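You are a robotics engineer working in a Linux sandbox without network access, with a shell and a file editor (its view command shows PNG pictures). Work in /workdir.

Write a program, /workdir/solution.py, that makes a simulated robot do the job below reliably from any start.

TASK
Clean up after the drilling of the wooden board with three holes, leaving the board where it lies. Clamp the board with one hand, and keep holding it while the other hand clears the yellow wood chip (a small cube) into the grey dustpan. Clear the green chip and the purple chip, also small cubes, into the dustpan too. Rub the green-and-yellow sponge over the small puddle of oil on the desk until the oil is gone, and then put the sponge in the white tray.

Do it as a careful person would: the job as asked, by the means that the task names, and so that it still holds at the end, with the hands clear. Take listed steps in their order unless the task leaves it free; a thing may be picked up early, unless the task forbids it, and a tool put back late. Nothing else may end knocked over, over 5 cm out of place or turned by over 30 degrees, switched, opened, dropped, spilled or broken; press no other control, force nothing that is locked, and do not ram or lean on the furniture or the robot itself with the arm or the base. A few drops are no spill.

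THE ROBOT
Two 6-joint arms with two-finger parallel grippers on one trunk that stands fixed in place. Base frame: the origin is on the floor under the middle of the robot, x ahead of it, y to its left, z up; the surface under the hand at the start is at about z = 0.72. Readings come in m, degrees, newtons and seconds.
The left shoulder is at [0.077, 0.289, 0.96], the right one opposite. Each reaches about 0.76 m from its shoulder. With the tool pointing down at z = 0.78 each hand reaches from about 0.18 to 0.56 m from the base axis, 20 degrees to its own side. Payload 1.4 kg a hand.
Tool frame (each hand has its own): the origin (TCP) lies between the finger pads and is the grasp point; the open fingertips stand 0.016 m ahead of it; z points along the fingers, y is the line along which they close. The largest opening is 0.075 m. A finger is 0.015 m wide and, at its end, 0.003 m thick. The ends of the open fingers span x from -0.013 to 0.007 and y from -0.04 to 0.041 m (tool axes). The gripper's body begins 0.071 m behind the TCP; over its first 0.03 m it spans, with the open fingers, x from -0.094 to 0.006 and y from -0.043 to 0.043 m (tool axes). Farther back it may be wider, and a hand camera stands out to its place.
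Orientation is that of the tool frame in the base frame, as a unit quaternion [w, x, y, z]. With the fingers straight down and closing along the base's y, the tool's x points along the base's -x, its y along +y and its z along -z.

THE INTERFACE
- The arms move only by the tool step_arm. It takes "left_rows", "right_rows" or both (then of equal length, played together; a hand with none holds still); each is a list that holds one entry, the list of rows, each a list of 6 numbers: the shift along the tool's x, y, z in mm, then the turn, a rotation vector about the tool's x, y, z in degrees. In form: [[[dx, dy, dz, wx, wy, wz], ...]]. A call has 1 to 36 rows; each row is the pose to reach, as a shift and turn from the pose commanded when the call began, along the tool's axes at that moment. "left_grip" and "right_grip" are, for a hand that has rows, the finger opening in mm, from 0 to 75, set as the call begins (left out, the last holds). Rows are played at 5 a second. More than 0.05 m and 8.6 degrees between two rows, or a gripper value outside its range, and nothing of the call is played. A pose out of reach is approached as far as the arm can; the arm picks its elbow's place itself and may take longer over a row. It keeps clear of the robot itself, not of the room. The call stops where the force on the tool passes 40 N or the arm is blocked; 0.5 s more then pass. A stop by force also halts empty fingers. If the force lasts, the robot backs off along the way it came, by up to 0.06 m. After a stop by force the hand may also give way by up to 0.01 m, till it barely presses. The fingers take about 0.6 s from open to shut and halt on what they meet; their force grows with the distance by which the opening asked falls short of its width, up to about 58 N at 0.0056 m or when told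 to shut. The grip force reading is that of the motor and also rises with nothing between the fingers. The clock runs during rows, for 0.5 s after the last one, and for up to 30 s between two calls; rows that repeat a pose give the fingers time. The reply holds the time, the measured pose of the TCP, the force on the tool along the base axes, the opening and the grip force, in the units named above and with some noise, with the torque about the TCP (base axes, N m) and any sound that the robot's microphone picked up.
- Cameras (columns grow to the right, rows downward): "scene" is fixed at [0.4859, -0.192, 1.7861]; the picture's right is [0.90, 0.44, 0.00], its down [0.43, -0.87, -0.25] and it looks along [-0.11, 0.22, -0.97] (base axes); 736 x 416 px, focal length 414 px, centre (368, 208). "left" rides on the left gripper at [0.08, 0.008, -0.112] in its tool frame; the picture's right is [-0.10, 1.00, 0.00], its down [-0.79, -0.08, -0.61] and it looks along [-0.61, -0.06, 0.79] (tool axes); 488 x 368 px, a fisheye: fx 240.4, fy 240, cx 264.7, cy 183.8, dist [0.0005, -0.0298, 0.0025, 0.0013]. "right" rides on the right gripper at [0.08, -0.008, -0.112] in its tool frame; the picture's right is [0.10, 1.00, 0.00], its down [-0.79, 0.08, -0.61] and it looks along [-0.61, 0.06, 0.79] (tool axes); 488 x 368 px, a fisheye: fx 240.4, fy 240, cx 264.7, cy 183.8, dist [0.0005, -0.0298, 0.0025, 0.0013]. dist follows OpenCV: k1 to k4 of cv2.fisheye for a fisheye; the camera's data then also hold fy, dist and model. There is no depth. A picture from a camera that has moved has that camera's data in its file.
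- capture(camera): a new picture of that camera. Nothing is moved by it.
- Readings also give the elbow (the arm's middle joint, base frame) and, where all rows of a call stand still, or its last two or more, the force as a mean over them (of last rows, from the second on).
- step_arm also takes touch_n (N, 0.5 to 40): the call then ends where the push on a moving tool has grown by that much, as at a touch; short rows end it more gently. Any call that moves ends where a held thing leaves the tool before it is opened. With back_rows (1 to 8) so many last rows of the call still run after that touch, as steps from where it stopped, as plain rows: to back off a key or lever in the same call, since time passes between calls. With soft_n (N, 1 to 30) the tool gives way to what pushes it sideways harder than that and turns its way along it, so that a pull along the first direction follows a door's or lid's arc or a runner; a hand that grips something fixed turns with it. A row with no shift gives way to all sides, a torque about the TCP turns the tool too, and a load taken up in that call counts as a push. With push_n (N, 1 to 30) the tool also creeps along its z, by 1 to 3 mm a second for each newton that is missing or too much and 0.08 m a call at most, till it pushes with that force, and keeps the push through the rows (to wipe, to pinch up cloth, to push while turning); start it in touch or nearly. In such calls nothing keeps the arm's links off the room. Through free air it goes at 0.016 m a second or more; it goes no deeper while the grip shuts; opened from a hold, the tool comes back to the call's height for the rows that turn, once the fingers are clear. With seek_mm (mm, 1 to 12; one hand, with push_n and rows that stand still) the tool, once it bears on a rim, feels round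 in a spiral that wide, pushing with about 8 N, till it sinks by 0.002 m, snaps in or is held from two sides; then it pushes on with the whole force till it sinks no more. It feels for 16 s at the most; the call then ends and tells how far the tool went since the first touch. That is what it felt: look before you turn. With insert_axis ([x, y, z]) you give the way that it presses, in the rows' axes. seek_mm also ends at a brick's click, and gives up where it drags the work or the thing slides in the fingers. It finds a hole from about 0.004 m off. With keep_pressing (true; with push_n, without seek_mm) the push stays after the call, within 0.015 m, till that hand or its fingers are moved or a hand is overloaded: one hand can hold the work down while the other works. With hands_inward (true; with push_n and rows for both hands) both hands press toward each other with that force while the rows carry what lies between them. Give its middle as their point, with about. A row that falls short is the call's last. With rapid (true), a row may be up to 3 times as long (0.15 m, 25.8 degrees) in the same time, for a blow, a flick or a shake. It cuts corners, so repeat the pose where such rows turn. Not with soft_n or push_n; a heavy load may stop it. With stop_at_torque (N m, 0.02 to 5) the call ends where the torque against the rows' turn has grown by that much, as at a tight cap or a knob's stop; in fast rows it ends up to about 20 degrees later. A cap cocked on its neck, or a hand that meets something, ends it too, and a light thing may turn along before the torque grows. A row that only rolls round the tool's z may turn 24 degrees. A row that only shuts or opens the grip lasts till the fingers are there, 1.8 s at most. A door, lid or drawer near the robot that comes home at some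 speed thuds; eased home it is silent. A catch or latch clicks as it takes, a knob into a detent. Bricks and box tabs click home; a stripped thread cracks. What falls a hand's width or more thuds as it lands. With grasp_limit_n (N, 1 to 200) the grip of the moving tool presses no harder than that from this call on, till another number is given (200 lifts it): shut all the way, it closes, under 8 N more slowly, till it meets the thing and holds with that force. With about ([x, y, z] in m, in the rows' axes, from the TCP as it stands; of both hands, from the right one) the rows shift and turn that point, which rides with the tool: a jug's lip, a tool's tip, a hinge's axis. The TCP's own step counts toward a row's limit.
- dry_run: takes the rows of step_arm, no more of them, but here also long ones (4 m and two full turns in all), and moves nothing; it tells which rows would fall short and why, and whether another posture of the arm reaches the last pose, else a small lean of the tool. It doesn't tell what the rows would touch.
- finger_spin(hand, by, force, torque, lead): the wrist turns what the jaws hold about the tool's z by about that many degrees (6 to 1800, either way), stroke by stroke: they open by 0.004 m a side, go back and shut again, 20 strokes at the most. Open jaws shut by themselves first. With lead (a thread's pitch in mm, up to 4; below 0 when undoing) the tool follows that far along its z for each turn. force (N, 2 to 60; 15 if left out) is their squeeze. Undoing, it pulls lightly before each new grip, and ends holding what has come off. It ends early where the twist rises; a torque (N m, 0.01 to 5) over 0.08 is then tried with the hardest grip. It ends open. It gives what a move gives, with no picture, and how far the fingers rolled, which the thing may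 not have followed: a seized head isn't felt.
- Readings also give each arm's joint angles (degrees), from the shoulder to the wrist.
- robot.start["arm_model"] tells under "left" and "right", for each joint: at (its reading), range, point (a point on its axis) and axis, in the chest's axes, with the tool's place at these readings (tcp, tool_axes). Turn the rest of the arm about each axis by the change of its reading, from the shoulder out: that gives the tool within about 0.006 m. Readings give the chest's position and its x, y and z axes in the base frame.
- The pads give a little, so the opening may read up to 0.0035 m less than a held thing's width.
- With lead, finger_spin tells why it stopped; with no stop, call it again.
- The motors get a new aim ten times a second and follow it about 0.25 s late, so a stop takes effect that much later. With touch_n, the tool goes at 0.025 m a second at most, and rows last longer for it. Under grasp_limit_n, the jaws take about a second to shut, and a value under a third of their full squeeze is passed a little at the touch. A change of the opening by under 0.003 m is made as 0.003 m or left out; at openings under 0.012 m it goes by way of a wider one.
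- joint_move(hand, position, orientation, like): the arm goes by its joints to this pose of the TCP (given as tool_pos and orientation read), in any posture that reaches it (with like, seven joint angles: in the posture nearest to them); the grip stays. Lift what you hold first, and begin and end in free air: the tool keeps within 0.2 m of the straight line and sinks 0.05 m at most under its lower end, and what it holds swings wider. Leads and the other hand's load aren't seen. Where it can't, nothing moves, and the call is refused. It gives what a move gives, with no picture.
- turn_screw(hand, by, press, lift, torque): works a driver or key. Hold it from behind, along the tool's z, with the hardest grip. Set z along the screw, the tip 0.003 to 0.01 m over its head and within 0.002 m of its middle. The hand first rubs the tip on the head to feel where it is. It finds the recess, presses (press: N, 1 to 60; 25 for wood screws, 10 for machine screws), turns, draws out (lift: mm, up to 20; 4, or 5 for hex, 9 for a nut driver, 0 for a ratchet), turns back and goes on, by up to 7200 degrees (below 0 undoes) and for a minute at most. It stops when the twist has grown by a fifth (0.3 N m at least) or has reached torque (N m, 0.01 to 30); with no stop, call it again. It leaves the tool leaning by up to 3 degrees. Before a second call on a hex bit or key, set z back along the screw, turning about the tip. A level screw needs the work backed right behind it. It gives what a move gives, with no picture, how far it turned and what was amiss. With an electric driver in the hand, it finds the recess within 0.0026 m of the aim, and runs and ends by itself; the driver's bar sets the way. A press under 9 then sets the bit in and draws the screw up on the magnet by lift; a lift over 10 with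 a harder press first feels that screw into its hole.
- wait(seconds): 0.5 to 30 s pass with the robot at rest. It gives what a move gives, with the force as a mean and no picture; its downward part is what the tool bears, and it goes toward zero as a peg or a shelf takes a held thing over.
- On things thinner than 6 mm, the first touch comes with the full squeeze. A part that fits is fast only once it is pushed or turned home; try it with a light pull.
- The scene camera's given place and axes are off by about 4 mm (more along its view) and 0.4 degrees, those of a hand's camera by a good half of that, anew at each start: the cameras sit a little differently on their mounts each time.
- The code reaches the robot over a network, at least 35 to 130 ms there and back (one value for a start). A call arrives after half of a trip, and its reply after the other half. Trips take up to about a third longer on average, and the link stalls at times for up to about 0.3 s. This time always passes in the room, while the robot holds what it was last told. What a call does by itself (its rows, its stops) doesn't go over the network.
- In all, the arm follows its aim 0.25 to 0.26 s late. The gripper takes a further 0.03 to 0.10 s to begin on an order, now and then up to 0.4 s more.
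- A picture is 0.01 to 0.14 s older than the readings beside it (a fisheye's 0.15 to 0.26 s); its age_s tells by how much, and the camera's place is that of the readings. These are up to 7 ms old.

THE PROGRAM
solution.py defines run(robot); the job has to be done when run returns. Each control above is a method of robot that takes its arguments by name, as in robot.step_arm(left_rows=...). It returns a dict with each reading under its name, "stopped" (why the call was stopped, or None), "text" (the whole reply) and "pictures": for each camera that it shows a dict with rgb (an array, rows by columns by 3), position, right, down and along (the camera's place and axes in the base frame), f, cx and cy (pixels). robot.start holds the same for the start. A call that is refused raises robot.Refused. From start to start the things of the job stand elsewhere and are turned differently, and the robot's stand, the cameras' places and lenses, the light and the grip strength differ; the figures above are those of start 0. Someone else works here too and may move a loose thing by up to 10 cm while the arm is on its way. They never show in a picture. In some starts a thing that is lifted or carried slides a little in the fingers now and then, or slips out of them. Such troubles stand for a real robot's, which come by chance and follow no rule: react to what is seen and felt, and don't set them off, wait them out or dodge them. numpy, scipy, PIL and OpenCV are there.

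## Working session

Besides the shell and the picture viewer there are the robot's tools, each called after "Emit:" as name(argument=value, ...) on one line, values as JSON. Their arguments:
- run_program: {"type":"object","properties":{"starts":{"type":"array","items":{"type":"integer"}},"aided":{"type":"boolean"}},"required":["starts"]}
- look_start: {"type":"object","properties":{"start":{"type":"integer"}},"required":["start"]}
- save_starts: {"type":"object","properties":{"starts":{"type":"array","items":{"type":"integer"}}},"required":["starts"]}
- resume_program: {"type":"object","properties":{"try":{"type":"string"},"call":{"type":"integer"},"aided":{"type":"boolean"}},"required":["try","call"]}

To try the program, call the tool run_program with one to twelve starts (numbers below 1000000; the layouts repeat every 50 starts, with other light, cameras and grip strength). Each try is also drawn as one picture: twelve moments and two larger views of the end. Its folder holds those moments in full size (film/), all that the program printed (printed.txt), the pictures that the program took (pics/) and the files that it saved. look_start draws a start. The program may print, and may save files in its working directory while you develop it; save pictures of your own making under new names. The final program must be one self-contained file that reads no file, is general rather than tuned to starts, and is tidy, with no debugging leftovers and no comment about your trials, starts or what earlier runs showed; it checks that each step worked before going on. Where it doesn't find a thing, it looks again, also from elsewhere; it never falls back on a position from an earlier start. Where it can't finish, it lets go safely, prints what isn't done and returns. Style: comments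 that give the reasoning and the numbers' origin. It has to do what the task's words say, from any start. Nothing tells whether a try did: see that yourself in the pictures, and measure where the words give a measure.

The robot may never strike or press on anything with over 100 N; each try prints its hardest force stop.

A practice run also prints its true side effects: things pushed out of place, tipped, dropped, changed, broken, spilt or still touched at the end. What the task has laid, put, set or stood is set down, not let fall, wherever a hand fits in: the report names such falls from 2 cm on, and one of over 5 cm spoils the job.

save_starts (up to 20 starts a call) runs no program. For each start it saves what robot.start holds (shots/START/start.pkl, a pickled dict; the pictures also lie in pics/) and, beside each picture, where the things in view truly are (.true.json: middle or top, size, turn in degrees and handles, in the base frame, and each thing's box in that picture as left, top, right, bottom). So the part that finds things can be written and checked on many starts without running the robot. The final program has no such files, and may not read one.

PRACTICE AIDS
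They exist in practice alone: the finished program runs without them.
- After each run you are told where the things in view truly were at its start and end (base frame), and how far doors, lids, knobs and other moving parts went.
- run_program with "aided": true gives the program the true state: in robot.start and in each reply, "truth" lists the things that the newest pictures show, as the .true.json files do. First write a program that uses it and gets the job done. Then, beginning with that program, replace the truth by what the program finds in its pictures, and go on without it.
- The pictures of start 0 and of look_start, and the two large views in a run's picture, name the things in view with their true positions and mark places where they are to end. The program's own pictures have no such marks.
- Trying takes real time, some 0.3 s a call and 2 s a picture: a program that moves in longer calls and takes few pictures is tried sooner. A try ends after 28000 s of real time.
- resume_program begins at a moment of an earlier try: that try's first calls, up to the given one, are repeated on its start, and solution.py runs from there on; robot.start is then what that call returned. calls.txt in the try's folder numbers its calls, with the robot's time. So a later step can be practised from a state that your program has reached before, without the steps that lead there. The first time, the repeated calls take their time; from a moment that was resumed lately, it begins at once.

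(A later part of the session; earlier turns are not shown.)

```bash
cd /workdir; cat src/a_base.py src/b_arm.py src/e_act.py
```

```text
"""Cleans up after the drilling: three chips go into the dustpan, the yellow one while the other hand clamps
the board; then the oil is rubbed off with the sponge, and the sponge is put in the tray.

The scene camera finds the things by colour and outline. Each way of taking, holding and putting them gets a
cost for its risk, and the cheapest is carried out, steered by the hand's own camera. After a setback
(a thing moved, missed or lost) the desk is looked at anew and the step is planned again.
Lengths are in m, and poses are 4 by 4 matrices in the base frame.
"""
import collections
import itertools

import cv2
import numpy as np
from scipy.spatial.transform import Rotation

# ---------------------------------------------------------------- geometry

DESK = 0.72                                   # height of the desk top
UP = np.array([0.0, 0.0, 1.0])


def turn(axis, angle):
    """Rotation matrices about axis 0, 1 or 2; the angle may be an array."""
    angle = np.asarray(angle, float)
    i, j = (axis + 1) % 3, (axis + 2) % 3
    R = np.zeros(angle.shape + (3, 3))
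    R[..., axis, axis] = 1
    R[..., i, i] = R[..., j, j] = np.cos(angle)
    R[..., j, i] = np.sin(angle)
    R[..., i, j] = -np.sin(angle)
    return R


def pose(p, R):
    p = np.asarray(p, float)
    T = np.zeros(np.broadcast_shapes(p.shape[:-1], R.shape[:-2]) + (4, 4))
    T[..., :3, :3], T[..., :3, 3], T[..., 3, 3] = R, p, 1
    return T


def inv(T):
    return pose(-T[:3, :3].T @ T[:3, 3], T[:3, :3].T)


def apply(T, points):
    return np.asarray(points, float) @ T[:3, :3].T + T[:3, 3]


def shifted(T, by):
    return pose(T[..., :3, 3] + by, T[..., :3, :3])


def rotvec(R):
    return Rotation.from_matrix(R).as_rotvec()


def apart(A, B):
    """Distance (m) and angle (degrees) between two poses."""
    return np.linalg.norm(A[:3, 3] - B[:3, 3]), np.degrees(np.linalg.norm(rotvec(A[:3, :3].T @ B[:3, :3])))


def line(A, B, step=0.01, turn_step=3.0):
    """Poses on the straight way from A to B, without A."""
    distance, angle = apart(A, B)
    n = max(1, int(np.ceil(max(distance / step, angle / turn_step))))
    s = np.arange(1, n + 1)[:, None] / n
    R = A[:3, :3] @ Rotation.from_rotvec(s * rotvec(A[:3, :3].T @ B[:3, :3])).as_matrix()
    return list(pose(A[:3, 3] + s * (B[:3, 3] - A[:3, 3]), R))


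def tool_rot(heading, lean=0.0, cant=0.0):
    """Tool orientation (degrees). All zero: fingers down, camera on the robot's side. lean tips
    the fingers towards the heading, which lowers the camera; cant tips the line of closing."""
    heading, lean, cant = np.radians(heading), np.radians(lean), np.radians(cant)
    return turn(2, heading) @ turn(0, cant) @ turn(1, -lean) @ np.diag([-1.0, 1.0, -1.0])


def placed(place):
    """A thing's place is (x, y, height of its foot, yaw in radians)."""
    return pose(place[:3], turn(2, place[3]))


def grid(*axes):
    """All combinations of the given values, one array for each axis."""
    return np.array(list(itertools.product(*axes)), float).T


# ---------------------------------------------------------------- the arm
# Link lengths (m) and joint ranges as robot.start["arm_model"] gives them. The six angles are:
# swivel, shoulder, elbow, wrist pitch, wrist yaw, roll.

UPPER, FORE, WRIST = 0.264, np.array([0.245, 0, 0.06]), 0.074
HAND = np.array([0.1663, 0, -0.044])          # from the wrist to the TCP
FLANGE = np.array([[0.0, 0, 1], [0, 1, 0], [-1, 0, 0]])
# Some degrees inside the stops. The elbow keeps 11 degrees from straight: nearer, the hand can't be steered.
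LIMIT = np.radians([[-140, -85, 25, -85, -80, -114], [140, 115, 170, 85, 80, 114]])


def frames(arm, q):
    """Poses of upper arm, forearm, wrist link and tool."""
    q = np.moveaxis(np.asarray(q, float), -1, 0)
    R1 = turn(2, q[0])
    R2 = R1 @ turn(1, q[1])
    R3 = R2 @ turn(1, q[2] - np.pi / 2)
    R4 = R3 @ turn(1, q[3])
    R6 = R4 @ turn(2, q[4]) @ turn(0, q[5])
    shoulder = arm.foot + R1 @ [0.02, 0, 0]
    elbow = shoulder + R2 @ [0, 0, UPPER]
    wrist = elbow + R3 @ FORE
    return pose(shoulder, R2), pose(elbow, R3), pose(wrist, R4), pose(wrist + R4 @ [WRIST, 0, 0] + R6 @ HAND, R6 @ FLANGE)


def joints(arm, T):
    """The angles for a tool pose. Out of reach, the elbow comes out 5 degrees from straight, beyond its limit."""
    R6 = T[..., :3, :3] @ FLANGE.T
    w = T[..., :3, 3] - R6 @ HAND - arm.foot
    swivel = np.arctan2(w[..., 1], w[..., 0])
    M = turn(2, -swivel) @ R6
    pitch = np.arctan2(-M[..., 2, 0], M[..., 0, 0])
    r = np.hypot(w[..., 0], w[..., 1]) - 0.02 - WRIST * np.cos(pitch)
    z = w[..., 2] + WRIST * np.sin(pitch)
    fore = np.linalg.norm(FORE)
    bend = np.arccos(np.clip((r * r + z * z - UPPER ** 2 - fore ** 2) / (2 * UPPER * fore), -1, 0.996))
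    shoulder = np.arctan2(r, z) - np.arctan2(fore * np.sin(bend), UPPER + fore * np.cos(bend))
    elbow = bend + np.arctan2(FORE[2], FORE[0])
    return np.stack([swivel, shoulder, elbow, pitch - (shoulder + elbow - np.pi / 2),
                     np.arcsin(np.clip(M[..., 1, 0], -1, 1)), np.arctan2(-M[..., 1, 2], M[..., 1, 1])], -1)


def slack(q):
    """Degrees from the nearest end of a joint's range; below 0 the pose is out of reach."""
    return np.degrees(np.minimum(q - LIMIT[0], LIMIT[1] - q).min(-1))


def spare(q):
    """How much farther the arm could reach, in m."""
    return (UPPER + np.linalg.norm(FORE)) * (1 - np.cos((q[..., 2] - np.arctan2(FORE[2], FORE[0])) / 2))


def friction(arm, T):
    """By how much each joint stops short of its command, as measured with small steps to and fro.
    The shoulder's share grows with the reach."""
    return np.radians([0.2, 0.2 + 1.07 * np.linalg.norm(T[:2, 3] - arm.foot[:2]), 0.25, 0.2, 0.25, 0.3])


def push_lead(arm, q, force):
    """By how much each joint has to be commanded ahead for the TCP to push straight down with this force.
    The stiffnesses (N m per radian) come from the force readings against a known lead."""
    height = frames(arm, q + 1e-4 * np.eye(7, 6))[3][:, 2, 3]
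    return force * (height[6] - height[:6]) / 1e-4 / np.array([80, 80, 80, 10, 10, 10])


# The arm's bulk as balls (x, y, z, radius) in the frames above, after the gripper's given
# measures and the arm's outline in the pictures. The first three of a finger are its tip.
FINGER = np.array([[-0.003, 0.002, 0.009, 0.007], [0, 0.003, -0.003, 0.007], [-0.015, 0.003, -0.003, 0.007]]
                  + [[x, 0.006, -0.018, 0.009] for x in (-0.002, -0.019, -0.035)]
                  + [[x, 0.009, -0.036, 0.012] for x in (-0.005, -0.028, -0.051)]
                  + [[x, 0.012, -0.056, 0.014] for x in (-0.006, -0.032, -0.058, -0.083)])
BODY = ([[x, y, -0.074, 0.017] for x in (-0.009, -0.044, -0.079) for y in (-0.032, 0, 0.032)]
        + [[-0.044, 0, z, 0.033] for z in (-0.1, -0.125, -0.15, -0.175)] + [[-0.085, 0, -0.098, 0.018]]
        + [[x, 0, -0.116, 0.009] for x in (0, 0.02, 0.04, 0.06)])                # the camera's stalk
LINKS = (np.array([[0, 0, z, 0.045] for z in (0, 0.06, 0.12, 0.18)]),
         np.array([[0, 0, 0, 0.055], [0.01, 0, 0.05, 0.05]] + [[x, 0, 0.04, 0.05] for x in (0.06, 0.11, 0.16, 0.205)]),
         np.array([[0, 0, 0, 0.048], [0.04, 0, 0.02, 0.036], [0.074, 0, 0.058, 0.044]]))


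def carried(T, balls):
    """Balls given in the frames T, in the base frame."""
    P = balls[:, :3] @ np.swapaxes(T[..., :3, :3], -1, -2) + T[..., None, :3, 3]
    return np.concatenate([P, np.broadcast_to(balls[:, 3:], P.shape[:-1] + (1,))], -1)


def moved_by(balls, shift):
    return balls + np.insert(shift, 3, 0, axis=-1)


def hand_balls(arm, opening):
    finger = FINGER + [0, opening / 2, 0, 0]
    return np.vstack([finger, finger * [1, -1, 1, 1], BODY, [0.087, 0.008 * arm.side, -0.121, 0.017]])


def arm_balls(arm, q, tool_balls):
    parts = [carried(T, balls) for T, balls in zip(frames(arm, q), LINKS + (tool_balls,))]
    return np.concatenate(parts[::-1], -2)


def gaps(A, B):
    """The free room between each of the n arms A and each of the m arms B, as an n by m array."""
    A, b = A.astype(np.float32), B.astype(np.float32).reshape(-1, 4)
    squares = (b[:, :3] ** 2).sum(1)
    out = np.empty((len(A), len(B)))
    for i, a in enumerate(A):
        d = np.sqrt(np.maximum((a[:, :3] ** 2).sum(1)[:, None] + squares - 2 * a[:, :3] @ b[:, :3].T, 0))
        out[i] = ((d - a[:, 3:]).min(0) - b[:, 3]).reshape(len(B), -1).min(1)
    return out


# ---------------------------------------------------------------- moving an arm

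class Setback(Exception):
    """A step didn't work out; the text tells how."""


class Arm:
    """Its poses are given as the scene camera has things. The readings differ from that by up to 45 mm, which
    near the end of the reach decides; so the whole arm is taken to be shifted by what its own camera shows."""

    def __init__(self, robot, hand):
        self.robot, self.hand, self.side = robot, hand, 1 if hand == "left" else -1
        self.read(robot.start)
        self.error, self.errors = np.zeros(3), {}                # that shift: as taken now, and as last seen at each thing
        self.sighting = None                  # of its last look: how far the thing was turned, and the hand's true tilt
        self.lead = np.zeros(6)               # by how much the joints' commands are ahead of their readings
        self.mount = inv(self.at) @ camera_pose(robot.start["pictures"][hand])
        self.desk = View(robot.start["pictures"][hand], mount=self.mount, opening=self.opening).desk      # its colour to this camera
        self.load, self.hold = None, None     # the thing in the fingers, and its pose in the tool's frame
        self.clamp, self.seat = None, None    # the stance in which it holds the board, and the reading there
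        self.spread = self.opening            # the opening with which it came to the last thing
        self.hover = None                     # where to back away to, while the hand is down at a thing
        self.trail = []                       # the joint angles by which it has come here

    @property
    def at(self):
        return shifted(self.reading, self.error)

    @property
    def foot(self):
        return self.error + [0.06, 0.3 * self.side, 0.96]

    @property
    def rest(self):
        """A pose out of the scene camera's way."""
        return pose(self.foot + [0.21, 0.17 * self.side, 0.02], tool_rot(20 * self.side))

    def read(self, reply):
        w, x, y, z = reply[self.hand + "_orientation"]
        self.reading = pose(reply[self.hand + "_tool_pos"], Rotation.from_quat([x, y, z, w]).as_matrix())
        self.opening, self.squeeze = reply[self.hand + "_opening"], reply[self.hand + "_finger_force"]

    def attend(self, name):
        """Reckons with the error last seen at this thing. Part of it changes with the posture, so for
        a new thing it is the mean so far, with one more of none."""
        if self.hover is None:
            self.error = self.errors.get(name, sum(self.errors.values(), np.zeros(3)) / (len(self.errors) + 1))

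    def holds(self):
        """Whether the fingers still have what they took. The sponge pushes back with about 6 N;
        a chip is 30 to 42 mm across, and the board 14 mm at its thinnest."""
        if self.load == "sponge":
            return self.squeeze > 2
        if self.clamp and not self.clamp.shut:                   # pressing, they would sink if the board got away
            return apart(self.reading, self.seat)[0] < 0.006
        return (0.02 < self.opening < 0.046 if self.load else self.opening > 0.008) and self.squeeze > 3

    def tool_balls(self, opening=0.0):
        balls = hand_balls(self, max(opening, self.opening))
        return np.vstack([balls, load_balls(self.load, self.hold)]) if self.load else balls

    def balls(self):
        return arm_balls(self, joints(self, self.at), self.tool_balls())

    def step(self, rows, opening=None, **options):
        """One call of step_arm. Tells why the robot stopped, if it did."""
        if opening is not None:
            options[self.hand + "_grip"] = opening * 1000
        reply = self.robot.step_arm(**{self.hand + "_rows": [np.round(rows, 3).tolist()]}, **options)
        self.read(reply)
        if reply["stopped"]:
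            self.lead = np.zeros(6)
        return reply["stopped"]

    def run_through(self, aims, opening=None):
        """Commands these poses, the first of which is the present command."""
        steps = inv(aims[0]) @ aims[1:]
        return self.step(np.c_[steps[:, :3, 3] * 1000, np.degrees(rotvec(steps[:, :3, :3]))], opening)

    def play(self, poses, opening, gain):
        """Takes the reading through the poses. Each joint is commanded ahead by its friction; that lead
        changes sides within 0.2 degrees of turning back, and the gain is the share of that change which is made."""
        q = joints(self, np.array([self.at, *poses]))
        ahead = self.lead
        aims = [frames(self, q[0] + ahead)[3]]
        for T, before, now in zip(poses, q, q[1:]):
            lag = friction(self, T)
            self.lead = np.clip(self.lead + lag * np.degrees(now - before) / 0.1, -lag, lag)
            aims += line(aims[-1], frames(self, now + ahead + gain * (self.lead - ahead))[3], 0.048, 8.4)    # a row's limits
        aims = np.array(aims + aims[-1:])     # the last one twice, to be at rest for a picture
        for i in range(0, len(aims) - 1, 24):                    # 24 rows turn by less than half a turn
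            stopped = self.run_through(aims[i:i + 25], opening)
            if stopped or apart(aims[i:i + 25][-1], self.at)[0] > 0.04:
                return stopped or "it fell short"
        return None

    def follow(self, poses, opening=None, gain=1.0):
        for _ in range(5):
            stopped = self.play(poses, opening, gain)
            if self.load and not self.holds():
                raise Setback(f"the {self.hand} hand has lost the {self.load}")
            if not stopped:
                return
            if "left the tool" not in stopped:                   # the soft sponge sets that stop off while it is held
                break
            nearest = np.argmin([apart(T, self.at)[0] for T in poses])
            poses = poses[min(nearest + 1, len(poses) - 1):]
        raise Setback(f"the {self.hand} arm was stopped: {stopped}")

    def settle(self, T, within=0.002):
        """Goes straight to T, the slower the nearer it has to get, and takes up what is left if that is more than wanted.
        The gain falls, since too little lead is made good by the next step, whereas too much swings to and fro."""
        before = np.inf
        for leeway, gain in zip(np.maximum(within, (0.002, 0.003, 0.004, 0.005)), (1, 0.85, 0.7, 0.7)):
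            distance, angle = apart(self.at, T)
            if distance > max(0.8 * before, 0.007):              # it bears on something; more would only press harder
                return
            if distance > leeway or angle > 500 * leeway:
                self.follow(line(self.at, T, min(3 * within, 0.012)), gain=gain)
            before = distance

    def lower(self, T, doubt):
        """Sets the load down at T, whose height may be off by doubt: from there it sinks by up to 3 mm
        a row till the load bears. Unlike a stop at a touch, this isn't fooled by friction."""
        self.settle(shifted(T, doubt * UP), 0.004)
        self.step(np.zeros((round(2 * doubt / 0.003) + 4, 6)), push_n=2, insert_axis=(-self.at[2, :3]).tolist())

    def bear_down(self, force):
        """Presses straight down until the next move. A command that just lies deeper won't do for that:
        the wrist is eight times as soft as the arm, and the hand would skid sideways."""
        q = joints(self, self.at)
        aims = q + self.lead + np.linspace(0, 1, 8)[[*range(8), 7, 7], None] * push_lead(self, q, force)
        if not self.run_through(frames(self, aims)[3]):
            self.lead = aims[-1] - joints(self, self.at)

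    def grip(self, opening, force=200):
        self.step(np.zeros((1, 6)), opening, grasp_limit_n=force)

    def back_away(self):
        if self.hover is not None:
            hover, self.hover = self.hover, None
            self.settle(hover, 0.012)

    def view(self):
        picture = self.robot.capture(camera=self.hand)["pictures"][self.hand]
        load = carried(self.at, load_balls(self.load, self.hold)) if self.load else ()
        return View(picture, load, self.error, mount=self.mount, opening=self.opening, desk=self.desk)
```

```bash
cd /workdir; cat src/f_job.py
```

```text
# ---------------------------------------------------------------- the job

THINGS = ("board", "pan", "tray", "sponge") + CHIPS              # what others can lie on comes first
LOOKOUTS = ((0.3, 0.1), (0.3, 0.3), (0.44, 0.3), (0.44, 0.1))    # for the left hand; from each it sees 0.3 m round
MIDDLE = np.array([0.45, 0.0])                # of the part of the desk that is worked on
TRIES = 8                                     # for each step
EASY = 4.0                                    # at a lower cost than this, the other hand isn't considered


class Job:
    def __init__(self, robot):
        self.robot = robot
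        self.arms = [Arm(robot, hand) for hand in ("left", "right")]
        self.things = {}                      # the places of the things that lie about, as last seen
        self.scene = View(robot.start["pictures"]["scene"], self.balls())
        self.clutter = np.zeros((0, 6))       # boxes round what else lies on the desk
        self.puddle, self.flecks = None, []   # the oil's middle, and from there the points of it that a rub has left
        self.rubs, self.wiped = 0, False
        self.tried = []                       # poses that the hands have set out for
        self.set_down = []                    # names of the things put on the desk meanwhile
        self.setbacks = 0                     # in the step at hand

    def other(self, arm):
        return self.arms[1 - self.arms.index(arm)]

    def in_the_way(self, arm, balls=None):
        """What an arm has to keep GUARD off, of the other one as it is or as these balls have it: the robot
        goes by the readings, and they mustn't truly touch either."""
        other = self.other(arm)
        balls, off = other.balls() if balls is None else balls, arm.error - other.error
        return np.concatenate([moved_by(balls, off)] + [balls - [0, 0, 0, GUARD]] * bool(np.linalg.norm(off) > GUARD), -2)

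    def balls(self):
        return np.vstack([arm.balls() for arm in self.arms])

    def carrier(self, name):
        return next((arm for arm in self.arms if arm.load == name), None)

    def boxes(self, leave_out=None):
        clutter = [box for box in self.clutter if self.puddle is None or np.linalg.norm(box[:2] - self.puddle) > 0.05]    # not its glare
        return FIXED + clutter + boxes_of(self.things, leave_out)

    def lies_in(self, name, vessel):
        if name not in self.things or vessel not in self.things:
            return False
        at = inv(placed(self.things[vessel])) @ placed(self.things[name])
        if vessel == "pan":                   # its middle over the flat floor
            return np.all(np.abs(at[:2, 3]) < (0.068, 0.1))
        return np.all(np.abs(apply(at, HULL[name])[:, :2]) < (0.082, 0.057))      # all of it within the rim

    # ------------------------------------------------------------ getting about

    def travel(self, arm, T, opening=None):
        """Goes to T; out of a tight place, first some way back as it came."""
        for back, berth in itertools.product((0, 5, 15), (WIDE, NARROW)):
            retreat = [joints(arm, arm.at)] + arm.trail[::-1][:back]
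            path = route(arm, retreat[-1], joints(arm, T), arm.tool_balls(opening or 0), self.boxes(), self.in_the_way(arm), berth)
            if path:
                trail = retreat[1:] + [q for a, b in zip(path, path[1:]) for q in between(arm, a, b)]
                arm.trail = []
                arm.follow(frames(arm, trail)[3], opening)
                arm.trail = trail
                return
        raise Setback(f"the {arm.hand} arm finds no free way")

    def park(self, arm):
        if not arm.load and not arm.clamp and apart(arm.at, arm.rest)[0] > 0.02:
            arm.back_away()
            self.travel(arm, arm.rest)

    def lookout(self, arm, stance):
        """Where to take the first look from: room permitting 40 mm over the hover, since the hand may be that low.
        The picture ends 6 degrees off the fingers' line, so a leaning hand draws back rather than straight up."""
        back = -stance.T[:3, 2] / max(-stance.T[2, 2], 0.5)
        T = shifted(hover_of(stance), np.array([0 * UP] + [rise * way for rise in (0.02, 0.04) for way in (back, UP)]))
        x, _, z = ((stance.T - T)[:, :3, 3] @ stance.T[:3, :3] - EYE).T
        q = joints(arm, T)
        balls = arm_balls(arm, q, arm.tool_balls(stance.opening))
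        room = np.minimum(distances(balls[:, :-len(LINKS[0])], self.boxes()).min(1), 0.08)
        tight = np.minimum(crowding(gaps(self.in_the_way(arm)[None], balls)[0]), 9)
        return T[np.argmin(tight + strain(q) - 75 * room + 10 * short_of(0.1 - x / z, 0.3))]

    def beside(self, arm, stance):
        """Where the hand's camera sees what the held sponge hides from the hover: 0.1 m to one side,
        over the desk, and a little back, since the camera looks ahead."""
        across = stance.T[:3, 1]
        T = shifted(hover_of(stance), np.array([s * 0.1 * across + back * np.cross(UP, across) for back in (0.03, 0) for s in (1, -1)]))
        cost = 20 * np.linalg.norm(T[:, :2, 3] - MIDDLE, axis=1) + [0, 0, 1, 1]
        options = stances(arm, T, cost, arm.opening, self.boxes(), [0 * UP], load_balls(arm.load, arm.hold))
        return options[0].T if options else hover_of(stance)

    # ------------------------------------------------------------ looking

    def survey(self):
        """Parks the free hands and looks from above. Gives the names of the things seen."""
        for arm in self.arms:
            self.park(arm)
        self.scene = View(self.robot.capture(camera="scene")["pictures"]["scene"], self.balls(), desk=self.scene.desk)
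        held = [arm.load or arm.clamp and "board" for arm in self.arms]
        hidden = [name for name, place in self.things.items() if sample(self.scene.open, self.scene.project([place[:3]]))[0] < 1]
        seen = [name for name in THINGS if name not in held and self.spot(self.scene, name, name in hidden)]
        self.clutter = self.scene.clutter(self.things)
        if self.puddle is None:
            self.spot(self.scene, "oil")
        return seen

    def spot(self, view, name, hidden=False):
        """Notes where the view shows the named thing, if it does. If an arm hides its known place, only a plain sight counts."""
        if name == "oil":
            self.puddle = view.oil(self.things)
            return self.puddle is not None
        found = view.find(name, self.things, least=2.0) if hidden else view.find(name, self.things, self.things.get(name))
        if found:
            self.things[name] = found[0]
        return bool(found)

    def locate(self, *names):
        """Makes sure that these things' places are known: from above, or else with the hands' cameras."""
        def missing(name):
            return self.puddle is None if name == "oil" else name not in self.things and not self.carrier(name)

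        if any(map(missing, names)):
            self.survey()
        if any(map(missing, names)) and not self.carrier("yellow") and any(arm.clamp for arm in self.arms):
            self.free_hands()                 # the arm on the board may hide them
            self.survey()
        for name in filter(missing, names):
            if not any(self.search(arm, name) for arm in self.arms if not arm.clamp):
                raise Setback(f"the {name} is nowhere to be seen")

    def search(self, arm, name):
        found = False
        arm.attend(name)
        for x, y in LOOKOUTS:
            try:
                self.travel(arm, pose([x, y * arm.side, 0.88], tool_rot(0)))
            except Setback:
                continue
            found = self.spot(arm.view(), name)
            if found:
                break
        self.park(arm)
        return found

    def sight(self, arm, name, stance, again=False, needed=True):
        """Looks at a thing with the hand's camera, maybe again from nearby, and puts what it is off down
        to the arm's error. Gives the pose in which the hand lies to the thing as the stance has it."""
        view = arm.view()
        read, known = view.tool, self.things[name]
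        twist, tilt = arm.sighting if again else (0.0, None)
        if again:
            view.correct(tilt)
        found = view.find(name, self.things, known + [0, 0, 0, twist])
        if found:
            place, true = found[0], found[1] @ inv(arm.mount)
            period = np.radians(SYMMETRY[name])
            off, turned = (place - known)[:3], (place[3] - known[3] + period / 2) % period - period / 2
            if again and abs(turned - twist) > 0.15:             # from low down, a cube looks alike when turned either way
                turned = min(turned, twist, key=abs)
            if np.linalg.norm(off) > 0.04 or abs(off[2]) > 0.01 or abs(turned) > 0.3:               # beyond both cameras' errors
                self.things[name] = place
                arm.errors[name] = arm.error - off * [1, 1, 0] * 0.015 / max(np.linalg.norm(off), 0.04)     # a little, in case it isn't
                raise Setback(f"the {name} has been moved")
        if found and not (again and np.linalg.norm(off) > 0.015):                                   # two good looks agree within 5 mm
            arm.error = arm.errors[name] = arm.error + true[:3, 3] - read[:3, 3] - off
            twist, tilt = arm.sighting = (turned, true[:3, :3] @ read[:3, :3].T)
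        elif needed:
            del self.things[name]
            raise Setback(f"the {arm.hand} hand doesn't see the {name}")
        T = stance.T
        seen = placed(known + [0, 0, 0, twist]) @ inv(placed(known)) @ T
        # A few degrees matter less than reach and room: near their ends, the turn is left out.
        turns = Rotation.from_rotvec(np.outer((1, 0.5, 0), rotvec(tilt.T @ seen[:3, :3] @ T[:3, :3].T))).as_matrix()
        options = pose(seen[:3, 3], turns @ T[:3, :3])
        q = joints(arm, np.stack([options, shifted(options, stance.way)], 1))
        room = gaps(self.in_the_way(arm)[None], arm_balls(arm, q, arm.tool_balls()).reshape(3, -1, 4))[0]
        cost = [0, 0.3, 1.2] + 6 * short_of(room - GUARD, 0.03) + strain(q).max(1)
        cost[(slack(q).min(1) < 0) | (room < GUARD - 0.003)] = np.inf
        if cost.min() == np.inf:
            raise Setback(f"as the {arm.hand} hand sees the {name}, it can't get there this way")
        return options[cost.argmin()]

    # ------------------------------------------------------------ planning

    def costs(self, options):
        """A stance costs more for each time it has been tried, so that a retry goes about it differently."""
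        return np.array([option.cost for option in options]) + sum(0.8 * alike(options, T) for T in self.tried)

    def placing(self, arm, name, hold, spots, other_balls=None):
        options = placings(arm, name, hold, spots, self.boxes(name)) if len(spots) else []
        if not options:
            return Stance(np.inf)
        cost = self.costs(options) + crowding(gaps(self.in_the_way(arm, other_balls)[None], bulk(options))[0])
        return options[cost.argmin()]._replace(cost=cost.min())

    def pairing(self, arm, picks, partners):
        return self.costs(picks)[:, None] + self.costs(partners) + crowding(gaps(bulk(picks), self.in_the_way(arm, bulk(partners))))

    def plan(self, arm, name, goals, partners=None):
        """The best way for an arm to take a thing to each of goals(arm), which are sets of spots, while
        the other arm is in one of the partner stances, or where it is now. Gives cost, grasp and partner."""
        arm.attend(name)
        if partners is None:
            partners = [Stance(0, self.other(arm).at, balls=self.other(arm).balls())]
        picks = grasps(arm, name, self.things[name], self.boxes(name))
        best = (np.inf, None, None)
        if not picks or not partners:
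            return best
        total = self.pairing(arm, picks, partners)
        goals = goals(arm)
        for _ in range(25):
            i, j = np.unravel_index(total.argmin(), total.shape)
            if total[i, j] >= best[0] - 0.3:
                break
            pick, partner = picks[i], partners[j]
            hold = hold_of(name, self.things[name], pick.T)
            puts = [pick._replace(cost=0)]
            if pick.draw is None:
                puts = [self.placing(arm, name, hold, spots, partner.balls) for spots in goals]
            cost = total[i, j] + sum(put.cost for put in puts)
            if cost < best[0]:
                park, there, on = joints(arm, np.array([arm.rest, hover_of(pick), hover_of(puts[0])]))
                empty, other = hand_balls(arm, pick.opening), self.in_the_way(arm, partner.balls)
                if (route(arm, park, there, empty, self.boxes(), other)
                        and route(arm, there, on, np.vstack([empty, load_balls(name, hold)]), self.boxes(name), other)):
                    best = (cost, pick, partner)
            total[np.ix_(alike(picks, pick.T), alike(partners, partner.T))] = np.inf
        return best

    def choose(self, name, vessel, goals, partners=((None, 0),)):
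        """The arm, grasp and partner stance with which to take a thing; first the arm on its vessel's side.
        partners lists the kinds of partner stances, each with what it costs to resort to them."""
        best = (np.inf, None, None, None)
        near, far = self.arms if self.things[vessel][1] > 0 else self.arms[::-1]
        for arm, (kind, extra) in itertools.product((near, far), partners):
            if best[0] > EASY + extra + self.handover(arm, name):
                cost, pick, partner = self.plan(arm, name, goals, kind and self.clamp_options(self.other(arm), kind))
                if arm is far and pick and pick.draw is not None:          # that takes it away from the vessel
                    cost += 6
                best = min(best, (cost + extra, arm, pick, partner), key=lambda entry: entry[0])
        if best[1] is None:
            raise Setback(f"no hand has a way to take the {name} to the {vessel}")
        return best[1:]

    def handover(self, arm, name):
        """The cost of the hands' changing over at the board, as they must if the one far from the pan takes
        the yellow chip. One hand should hold it throughout, so this is kept for when all else has failed."""
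        return max(25 - 5 * self.setbacks, 0) if name == "yellow" and arm.side * self.things["pan"][1] < 0 else 0

    def relay_spots(self, arm, name, taker, extra=0.0):
        """Places where the arm could put a thing on the desk for the taker to have it again. They cost
        what that would; for the yellow chip, with the taker's other hand on the board."""
        boxes, holder = self.boxes(name), self.other(taker)
        partners = [Stance(0, holder.rest, balls=arm_balls(holder, joints(holder, holder.rest), holder.tool_balls()))]
        if name == "yellow":
            partners = clamps(holder, self.things["board"], boxes, self.boxes("board"))[:300:4]
        spots = []
        for x, y, cost in desk_spots(name, self.scene, self.things, self.puddle):
            away = [(x, y) - each.foot[:2] for each in (taker, arm)]
            place = np.array([x, y, DESK, np.arctan2(away[0][1], away[0][0])])     # square to the taker, the sponge lengthwise
            picks = np.linalg.norm(away, axis=1).max() < 0.68 and firm_grasps(taker, name, place, boxes, 30)
            if picks and partners:
                cost += self.pairing(taker, picks, partners).min() + 2 * np.linalg.norm(away[1]) + extra
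                spots += [[x, y, DESK, place[3] + np.radians(a + b), cost + abs(b) / 30]
                          for a in range(0, 360, SYMMETRY[name]) for b in (0, -15, 15, -30, 30)]
        return np.array([spot for spot in spots if spot[4] < np.inf]).reshape(-1, 5)

    def chip_spots(self, arm, name):
        """In the pan or, if only the other hand gets there, on the desk for that hand to take it on."""
        pan = self.things["pan"]
        if arm.side * pan[1] > 0:
            return pan_spots(pan)
        extra = self.handover(arm, name) + 10 * self.set_down.count(name)
        return np.vstack([pan_spots(pan), self.relay_spots(arm, name, self.other(arm), extra)])

    def sponge_spots(self, arm):
        """What the sponge is still to be taken to; the same for either arm."""
        oil = [] if self.wiped or self.puddle is None else [wipe_spots(self.puddle, self.boxes("sponge"))]
        return oil + [tray_spots(self.things["tray"])]

    def clamp_options(self, arm, kind):
        """The stances of a kind in which this arm could hold the board; one that it is in saves letting go."""
        arm.attend("board")
        options = kind(arm, self.things["board"], self.boxes(), self.boxes("board"))
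        if arm.clamp:
            return [arm.clamp._replace(cost=0, balls=arm.balls())] + [option._replace(cost=option.cost + 6) for option in options]
        tight = np.minimum(crowding(gaps(self.in_the_way(arm)[None], bulk(options))[0]), 5) if options else []
        return [option._replace(cost=option.cost + extra) for option, extra in zip(options, tight)]

    # ------------------------------------------------------------ taking and putting

    def approach(self, arm, name, stance):
        """Goes to the stance, steered by a look from above and another from halfway down from the hover."""
        self.tried.append(stance.T)
        arm.attend(name)
        arm.spread = stance.opening
        self.travel(arm, self.lookout(arm, stance), arm.spread)
        arm.hover = shifted(self.sight(arm, name, stance), stance.way)
        arm.settle(arm.hover, 0.004)
        arm.settle(shifted(arm.hover, -0.5 * stance.way), 0.004)
        # If the second look fails twice at this stance, the view is to blame, and the first one has to do.
        T = self.sight(arm, name, stance, again=True, needed=sum(alike([stance], T)[0] for T in self.tried) < 2)
        arm.hover = shifted(T, stance.way)
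        arm.settle(shifted(T, 0.5 * stance.way), 0.004)
        arm.settle(T)
        if apart(arm.at, T)[0] > 0.007:       # half of the room that the open fingers leave on either side
            raise Setback(f"the {arm.hand} hand doesn't get to the {name}")

    def clamp(self, arm, stance):
        """Takes hold of the board. If the other hand has it, that one lets go only afterwards, room permitting."""
        other = self.other(arm)
        if not (arm.clamp and arm.clamp.T is stance.T):
            self.unclamp(arm)
            if gaps(self.in_the_way(arm)[None], stance.balls[None])[0, 0] < GUARD + 0.01:
                self.unclamp(other)
            self.approach(arm, "board", stance)
            above = arm.at
            if stance.shut:
                arm.grip(0, 20)
                missed = not arm.holds() or abs(arm.opening - stance.shut) > 0.006
            else:
                arm.bear_down(9)
                missed = apart(above, arm.at)[0] > 0.015         # beside the wood, it would sink by 25 mm or more
            if missed:
                raise Setback(f"the {arm.hand} hand has missed the board")
            arm.clamp, arm.seat = stance, arm.reading
        self.unclamp(other)

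    def unclamp(self, arm):
        if arm.clamp:
            arm.grip(arm.spread)
            arm.clamp = None
            self.park(arm)

    def check_grips(self):
        reply = self.robot.wait(seconds=0.5)
        for arm in self.arms:
            arm.read(reply)
            if (arm.load or arm.clamp) and not arm.holds():
                raise Setback(f"the {arm.hand} hand has lost the {arm.load or 'board'}")

    def take(self, arm, name, stance):
        self.approach(arm, name, stance)
        self.check_grips()
        arm.grip(stance.shut, 30)
        if name in CHIPS and 0.033 < arm.opening < 0.0405:       # neither by two faces (30 mm) nor by two edges (42 mm)
            raise Setback(f"the {name} chip sits askew in the {arm.hand} hand")
        arm.load, arm.hold = name, hold_of(name, self.things.pop(name), stance.T)
        if not arm.holds():
            raise Setback(f"the {arm.hand} hand has missed the {name}")
        arm.back_away()

    def draw_near(self, arm, name, stance):
        self.approach(arm, name, stance)
        arm.grip(stance.shut, 20)
        arm.follow(line(arm.at, shifted(stance.draw @ arm.at, 0.003 * UP), 0.006))
        arm.hover = shifted(arm.at, HOVER * UP)
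        arm.grip(arm.spread)
        del self.things[name]

    def put(self, arm, spots, vessel=None):
        """Sets the load down at the best of the spots, and looks where it lies."""
        name = arm.load
        arm.attend(vessel)
        stance = self.placing(arm, name, arm.hold, spots)
        if stance.cost == np.inf:
            raise Setback(f"the {arm.hand} hand has no way to set the {name} down")
        self.tried.append(stance.T)
        at = stance.T @ arm.hold
        height = surface(self.things, name, at[:2, 3])
        T, doubt = stance.T, 0.008
        if height == DESK:                    # nothing to steer by, and the height is the less sure
            self.travel(arm, hover_of(stance))
            doubt = 0.02
        elif height == DESK + TRAY_FLOOR:
            self.travel(arm, self.beside(arm, stance))
            T = self.sight(arm, "tray", stance)
            self.travel(arm, shifted(T, stance.way))
            error = arm.error                 # from here the sponge hides too much to steer by, but a move would show
            self.sight(arm, "tray", stance, again=True, needed=False)
            arm.error = error
        else:
            self.travel(arm, hover_of(stance))
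            T = self.sight(arm, "pan", stance)
        arm.hover = shifted(T, stance.way)
        arm.settle(arm.hover, 0.004)
        arm.lower(T, doubt)
        self.check_grips()
        arm.grip(arm.spread if height == DESK else stance.opening)
        arm.load, self.things[name] = None, np.r_[at[:2, 3], height, np.arctan2(at[1, 0], at[0, 0])]
        if height == DESK:
            self.set_down.append(name)
        arm.back_away()
        found = arm.view().find(name, self.things, self.things[name])
        there = found and np.linalg.norm(found[0][:2] - self.things[name][:2]) < 0.035
        if name not in self.survey() and not there:
            del self.things[name]
            self.locate(name)

    # ------------------------------------------------------------ wiping

    def rub(self, arm, stance, aside):
        """Lets the sponge sink onto the desk by a light push, then rubs at that height, round a point that lies
        aside from the stance. Under a lasting push it would sink to the fingertips and drag."""
        heading = np.arctan2(-stance.T[0, 1], stance.T[1, 1])
        shifts = strokes(heading, carried(stance.T, arm.tool_balls()), self.boxes(), aside)
        self.travel(arm, shifted(hover_of(stance), shifts[0]))
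        arm.hover = hover_of(stance)
        arm.lower(shifted(stance.T, shifts[0]), 0.02)
        arm.follow(shifted(arm.at, shifts[1:] - shifts[0]))
        arm.hover = shifted(arm.at, stance.way)
        arm.back_away()

    def oil_left(self, arm, stance):
        """Takes the sponge out of the scene camera's way, and gives the points of oil that this sees. The edge of
        the arm's shadow may look the same, but it moves: what shows has to show again with the hand elsewhere."""
        far, angle = grid((0.13, 0.17, 0.21), YAWS)
        T = shifted(hover_of(stance), far[:, None] * turn(2, angle)[..., 0])
        cost = 10 * np.linalg.norm(T[:, :2, 3] - MIDDLE, axis=1)             # over the desk, in case it slips
        options = stances(arm, T, cost, arm.opening, self.boxes(), [0 * UP], load_balls("sponge", arm.hold))
        aside = [option.T for option in options if not self.scene.hides(option.balls, self.puddle)]

        def look():
            self.travel(arm, next((T for T in aside if apart(T, arm.at)[0] > 0.1), arm.rest))
            self.survey()
            return self.scene.stains(self.things, self.puddle)

        points = look()
        if len(points):
            points = points[np.linalg.norm(points[:, None] - look(), axis=2).min(1, initial=np.inf) < 0.002]
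        return points

    # ------------------------------------------------------------ the steps

    def clear(self, name):
        """Brings a chip into the pan, the yellow one with the board held. Drawing it near and a relay take a round each."""
        def goals(arm):
            return [self.chip_spots(arm, name)]

        for _ in range(4):
            self.locate("pan", name, *["board"] * (name == "yellow"))
            if self.lies_in(name, "pan"):
                return
            arm = self.carrier(name)
            if arm is None and name == "yellow":
                # A pinch holds the board best; pressing on it leaves the other hand more room.
                arm, _, partner = self.choose(name, "pan", goals, ((clamps, 0), (presses, max(12 - 4 * self.setbacks, 0))))
                self.clamp(self.other(arm), partner)
                pick = self.plan(arm, name, goals)[1]            # anew, for the clamp as it has turned out
                if pick is None:
                    raise Setback("the hand on the board is in the way")
                self.take(arm, name, pick)
            elif arm is None:
                arm, pick, _ = self.choose(name, "pan", goals)
                if pick.draw is not None:
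                    self.draw_near(arm, name, pick)
                    continue
                self.take(arm, name, pick)
            elif name == "yellow" and not self.other(arm).clamp:
                self.put(arm, self.relay_spots(arm, name, arm))          # the board has got away: begin again
                continue
            self.put(arm, self.chip_spots(arm, name), "pan")
        if not self.lies_in(name, "pan"):
            raise Setback(f"the {name} chip isn't in the pan")

    def sponge_in_hand(self):
        """The arm that holds the sponge, after taking it if need be."""
        for _ in range(4):
            self.locate("sponge", "tray")
            if self.carrier("sponge"):
                return self.carrier("sponge")
            arm, pick, _ = self.choose("sponge", "tray", self.sponge_spots)
            (self.take if pick.draw is None else self.draw_near)(arm, "sponge", pick)
        raise Setback("the sponge can't be taken across its width")

    def wipe(self):
        """Rubs until no oil shows; twice at least, for drops that are too fine to be seen."""
        while not self.wiped and self.rubs < TRIES:
            self.locate("oil")
            arm = self.sponge_in_hand()
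            arm.attend("oil")
            stance = self.placing(arm, "sponge", arm.hold, wipe_spots(self.puddle, self.boxes()))
            if stance.cost == np.inf:
                raise Setback(f"the {arm.hand} hand has no way to get the sponge to the oil")
            self.rub(arm, stance, max(self.flecks, key=np.linalg.norm, default=(0, 0)))
            self.rubs += 1
            self.flecks = self.oil_left(arm, stance) - self.puddle
            self.wiped = self.rubs >= 2 and len(self.flecks) == 0

    def stow_sponge(self):
        self.locate("sponge", "tray")
        if not self.lies_in("sponge", "tray"):
            self.put(self.sponge_in_hand(), tray_spots(self.things["tray"]), "tray")
        if not self.lies_in("sponge", "tray"):
            raise Setback("the sponge isn't in the tray")

    def free_hands(self):
        """Sets down whatever is still carried, lets go of the board and parks."""
        for arm in self.arms:
            if arm.load:
                self.put(arm, self.relay_spots(arm, arm.load, arm))
        for arm in self.arms:
            self.unclamp(arm)
            self.park(arm)

    def recover(self):
        """After a setback: empty fingers open, the hands back away, and the desk is looked at anew."""
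        reply = self.robot.wait(seconds=0.5)
        for arm in self.arms:
            arm.read(reply)
            if not ((arm.load or arm.clamp) and arm.holds()):
                arm.load = arm.clamp = None
                if arm.hover is not None:
                    arm.grip(arm.spread)
            if not arm.clamp:
                arm.back_away()
        self.survey()

    def attempt(self, step, *args):
        told = set()
        for self.setbacks in range(TRIES):
            try:
                if self.setbacks:
                    self.recover()
                return step(*args)
            except (Setback, self.robot.Refused) as why:
                if str(why) not in told:
                    print("Setback:", why)
                told.add(str(why))

    def undone(self):
        left = [f"the {name} chip isn't in the dustpan" for name in CHIPS if not self.lies_in(name, "pan")]
        return left + ["the oil isn't wiped up"] * (not self.wiped) + ["the sponge isn't in the tray"] * (not self.lies_in("sponge", "tray"))

    def run(self):
        self.attempt(self.survey)
        for _ in range(2):                    # the second round mends what the last look shows to be amiss
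            for name in CHIPS:
                self.attempt(self.clear, name)
                self.attempt(self.free_hands)
            for step in (self.wipe, self.stow_sponge, self.free_hands):
                self.attempt(step)
            if not self.undone():
                print("The job is done.")
                return
        print("Not done:", "; ".join(self.undone()) + ".")


def run(robot):
    Job(robot).run()
```

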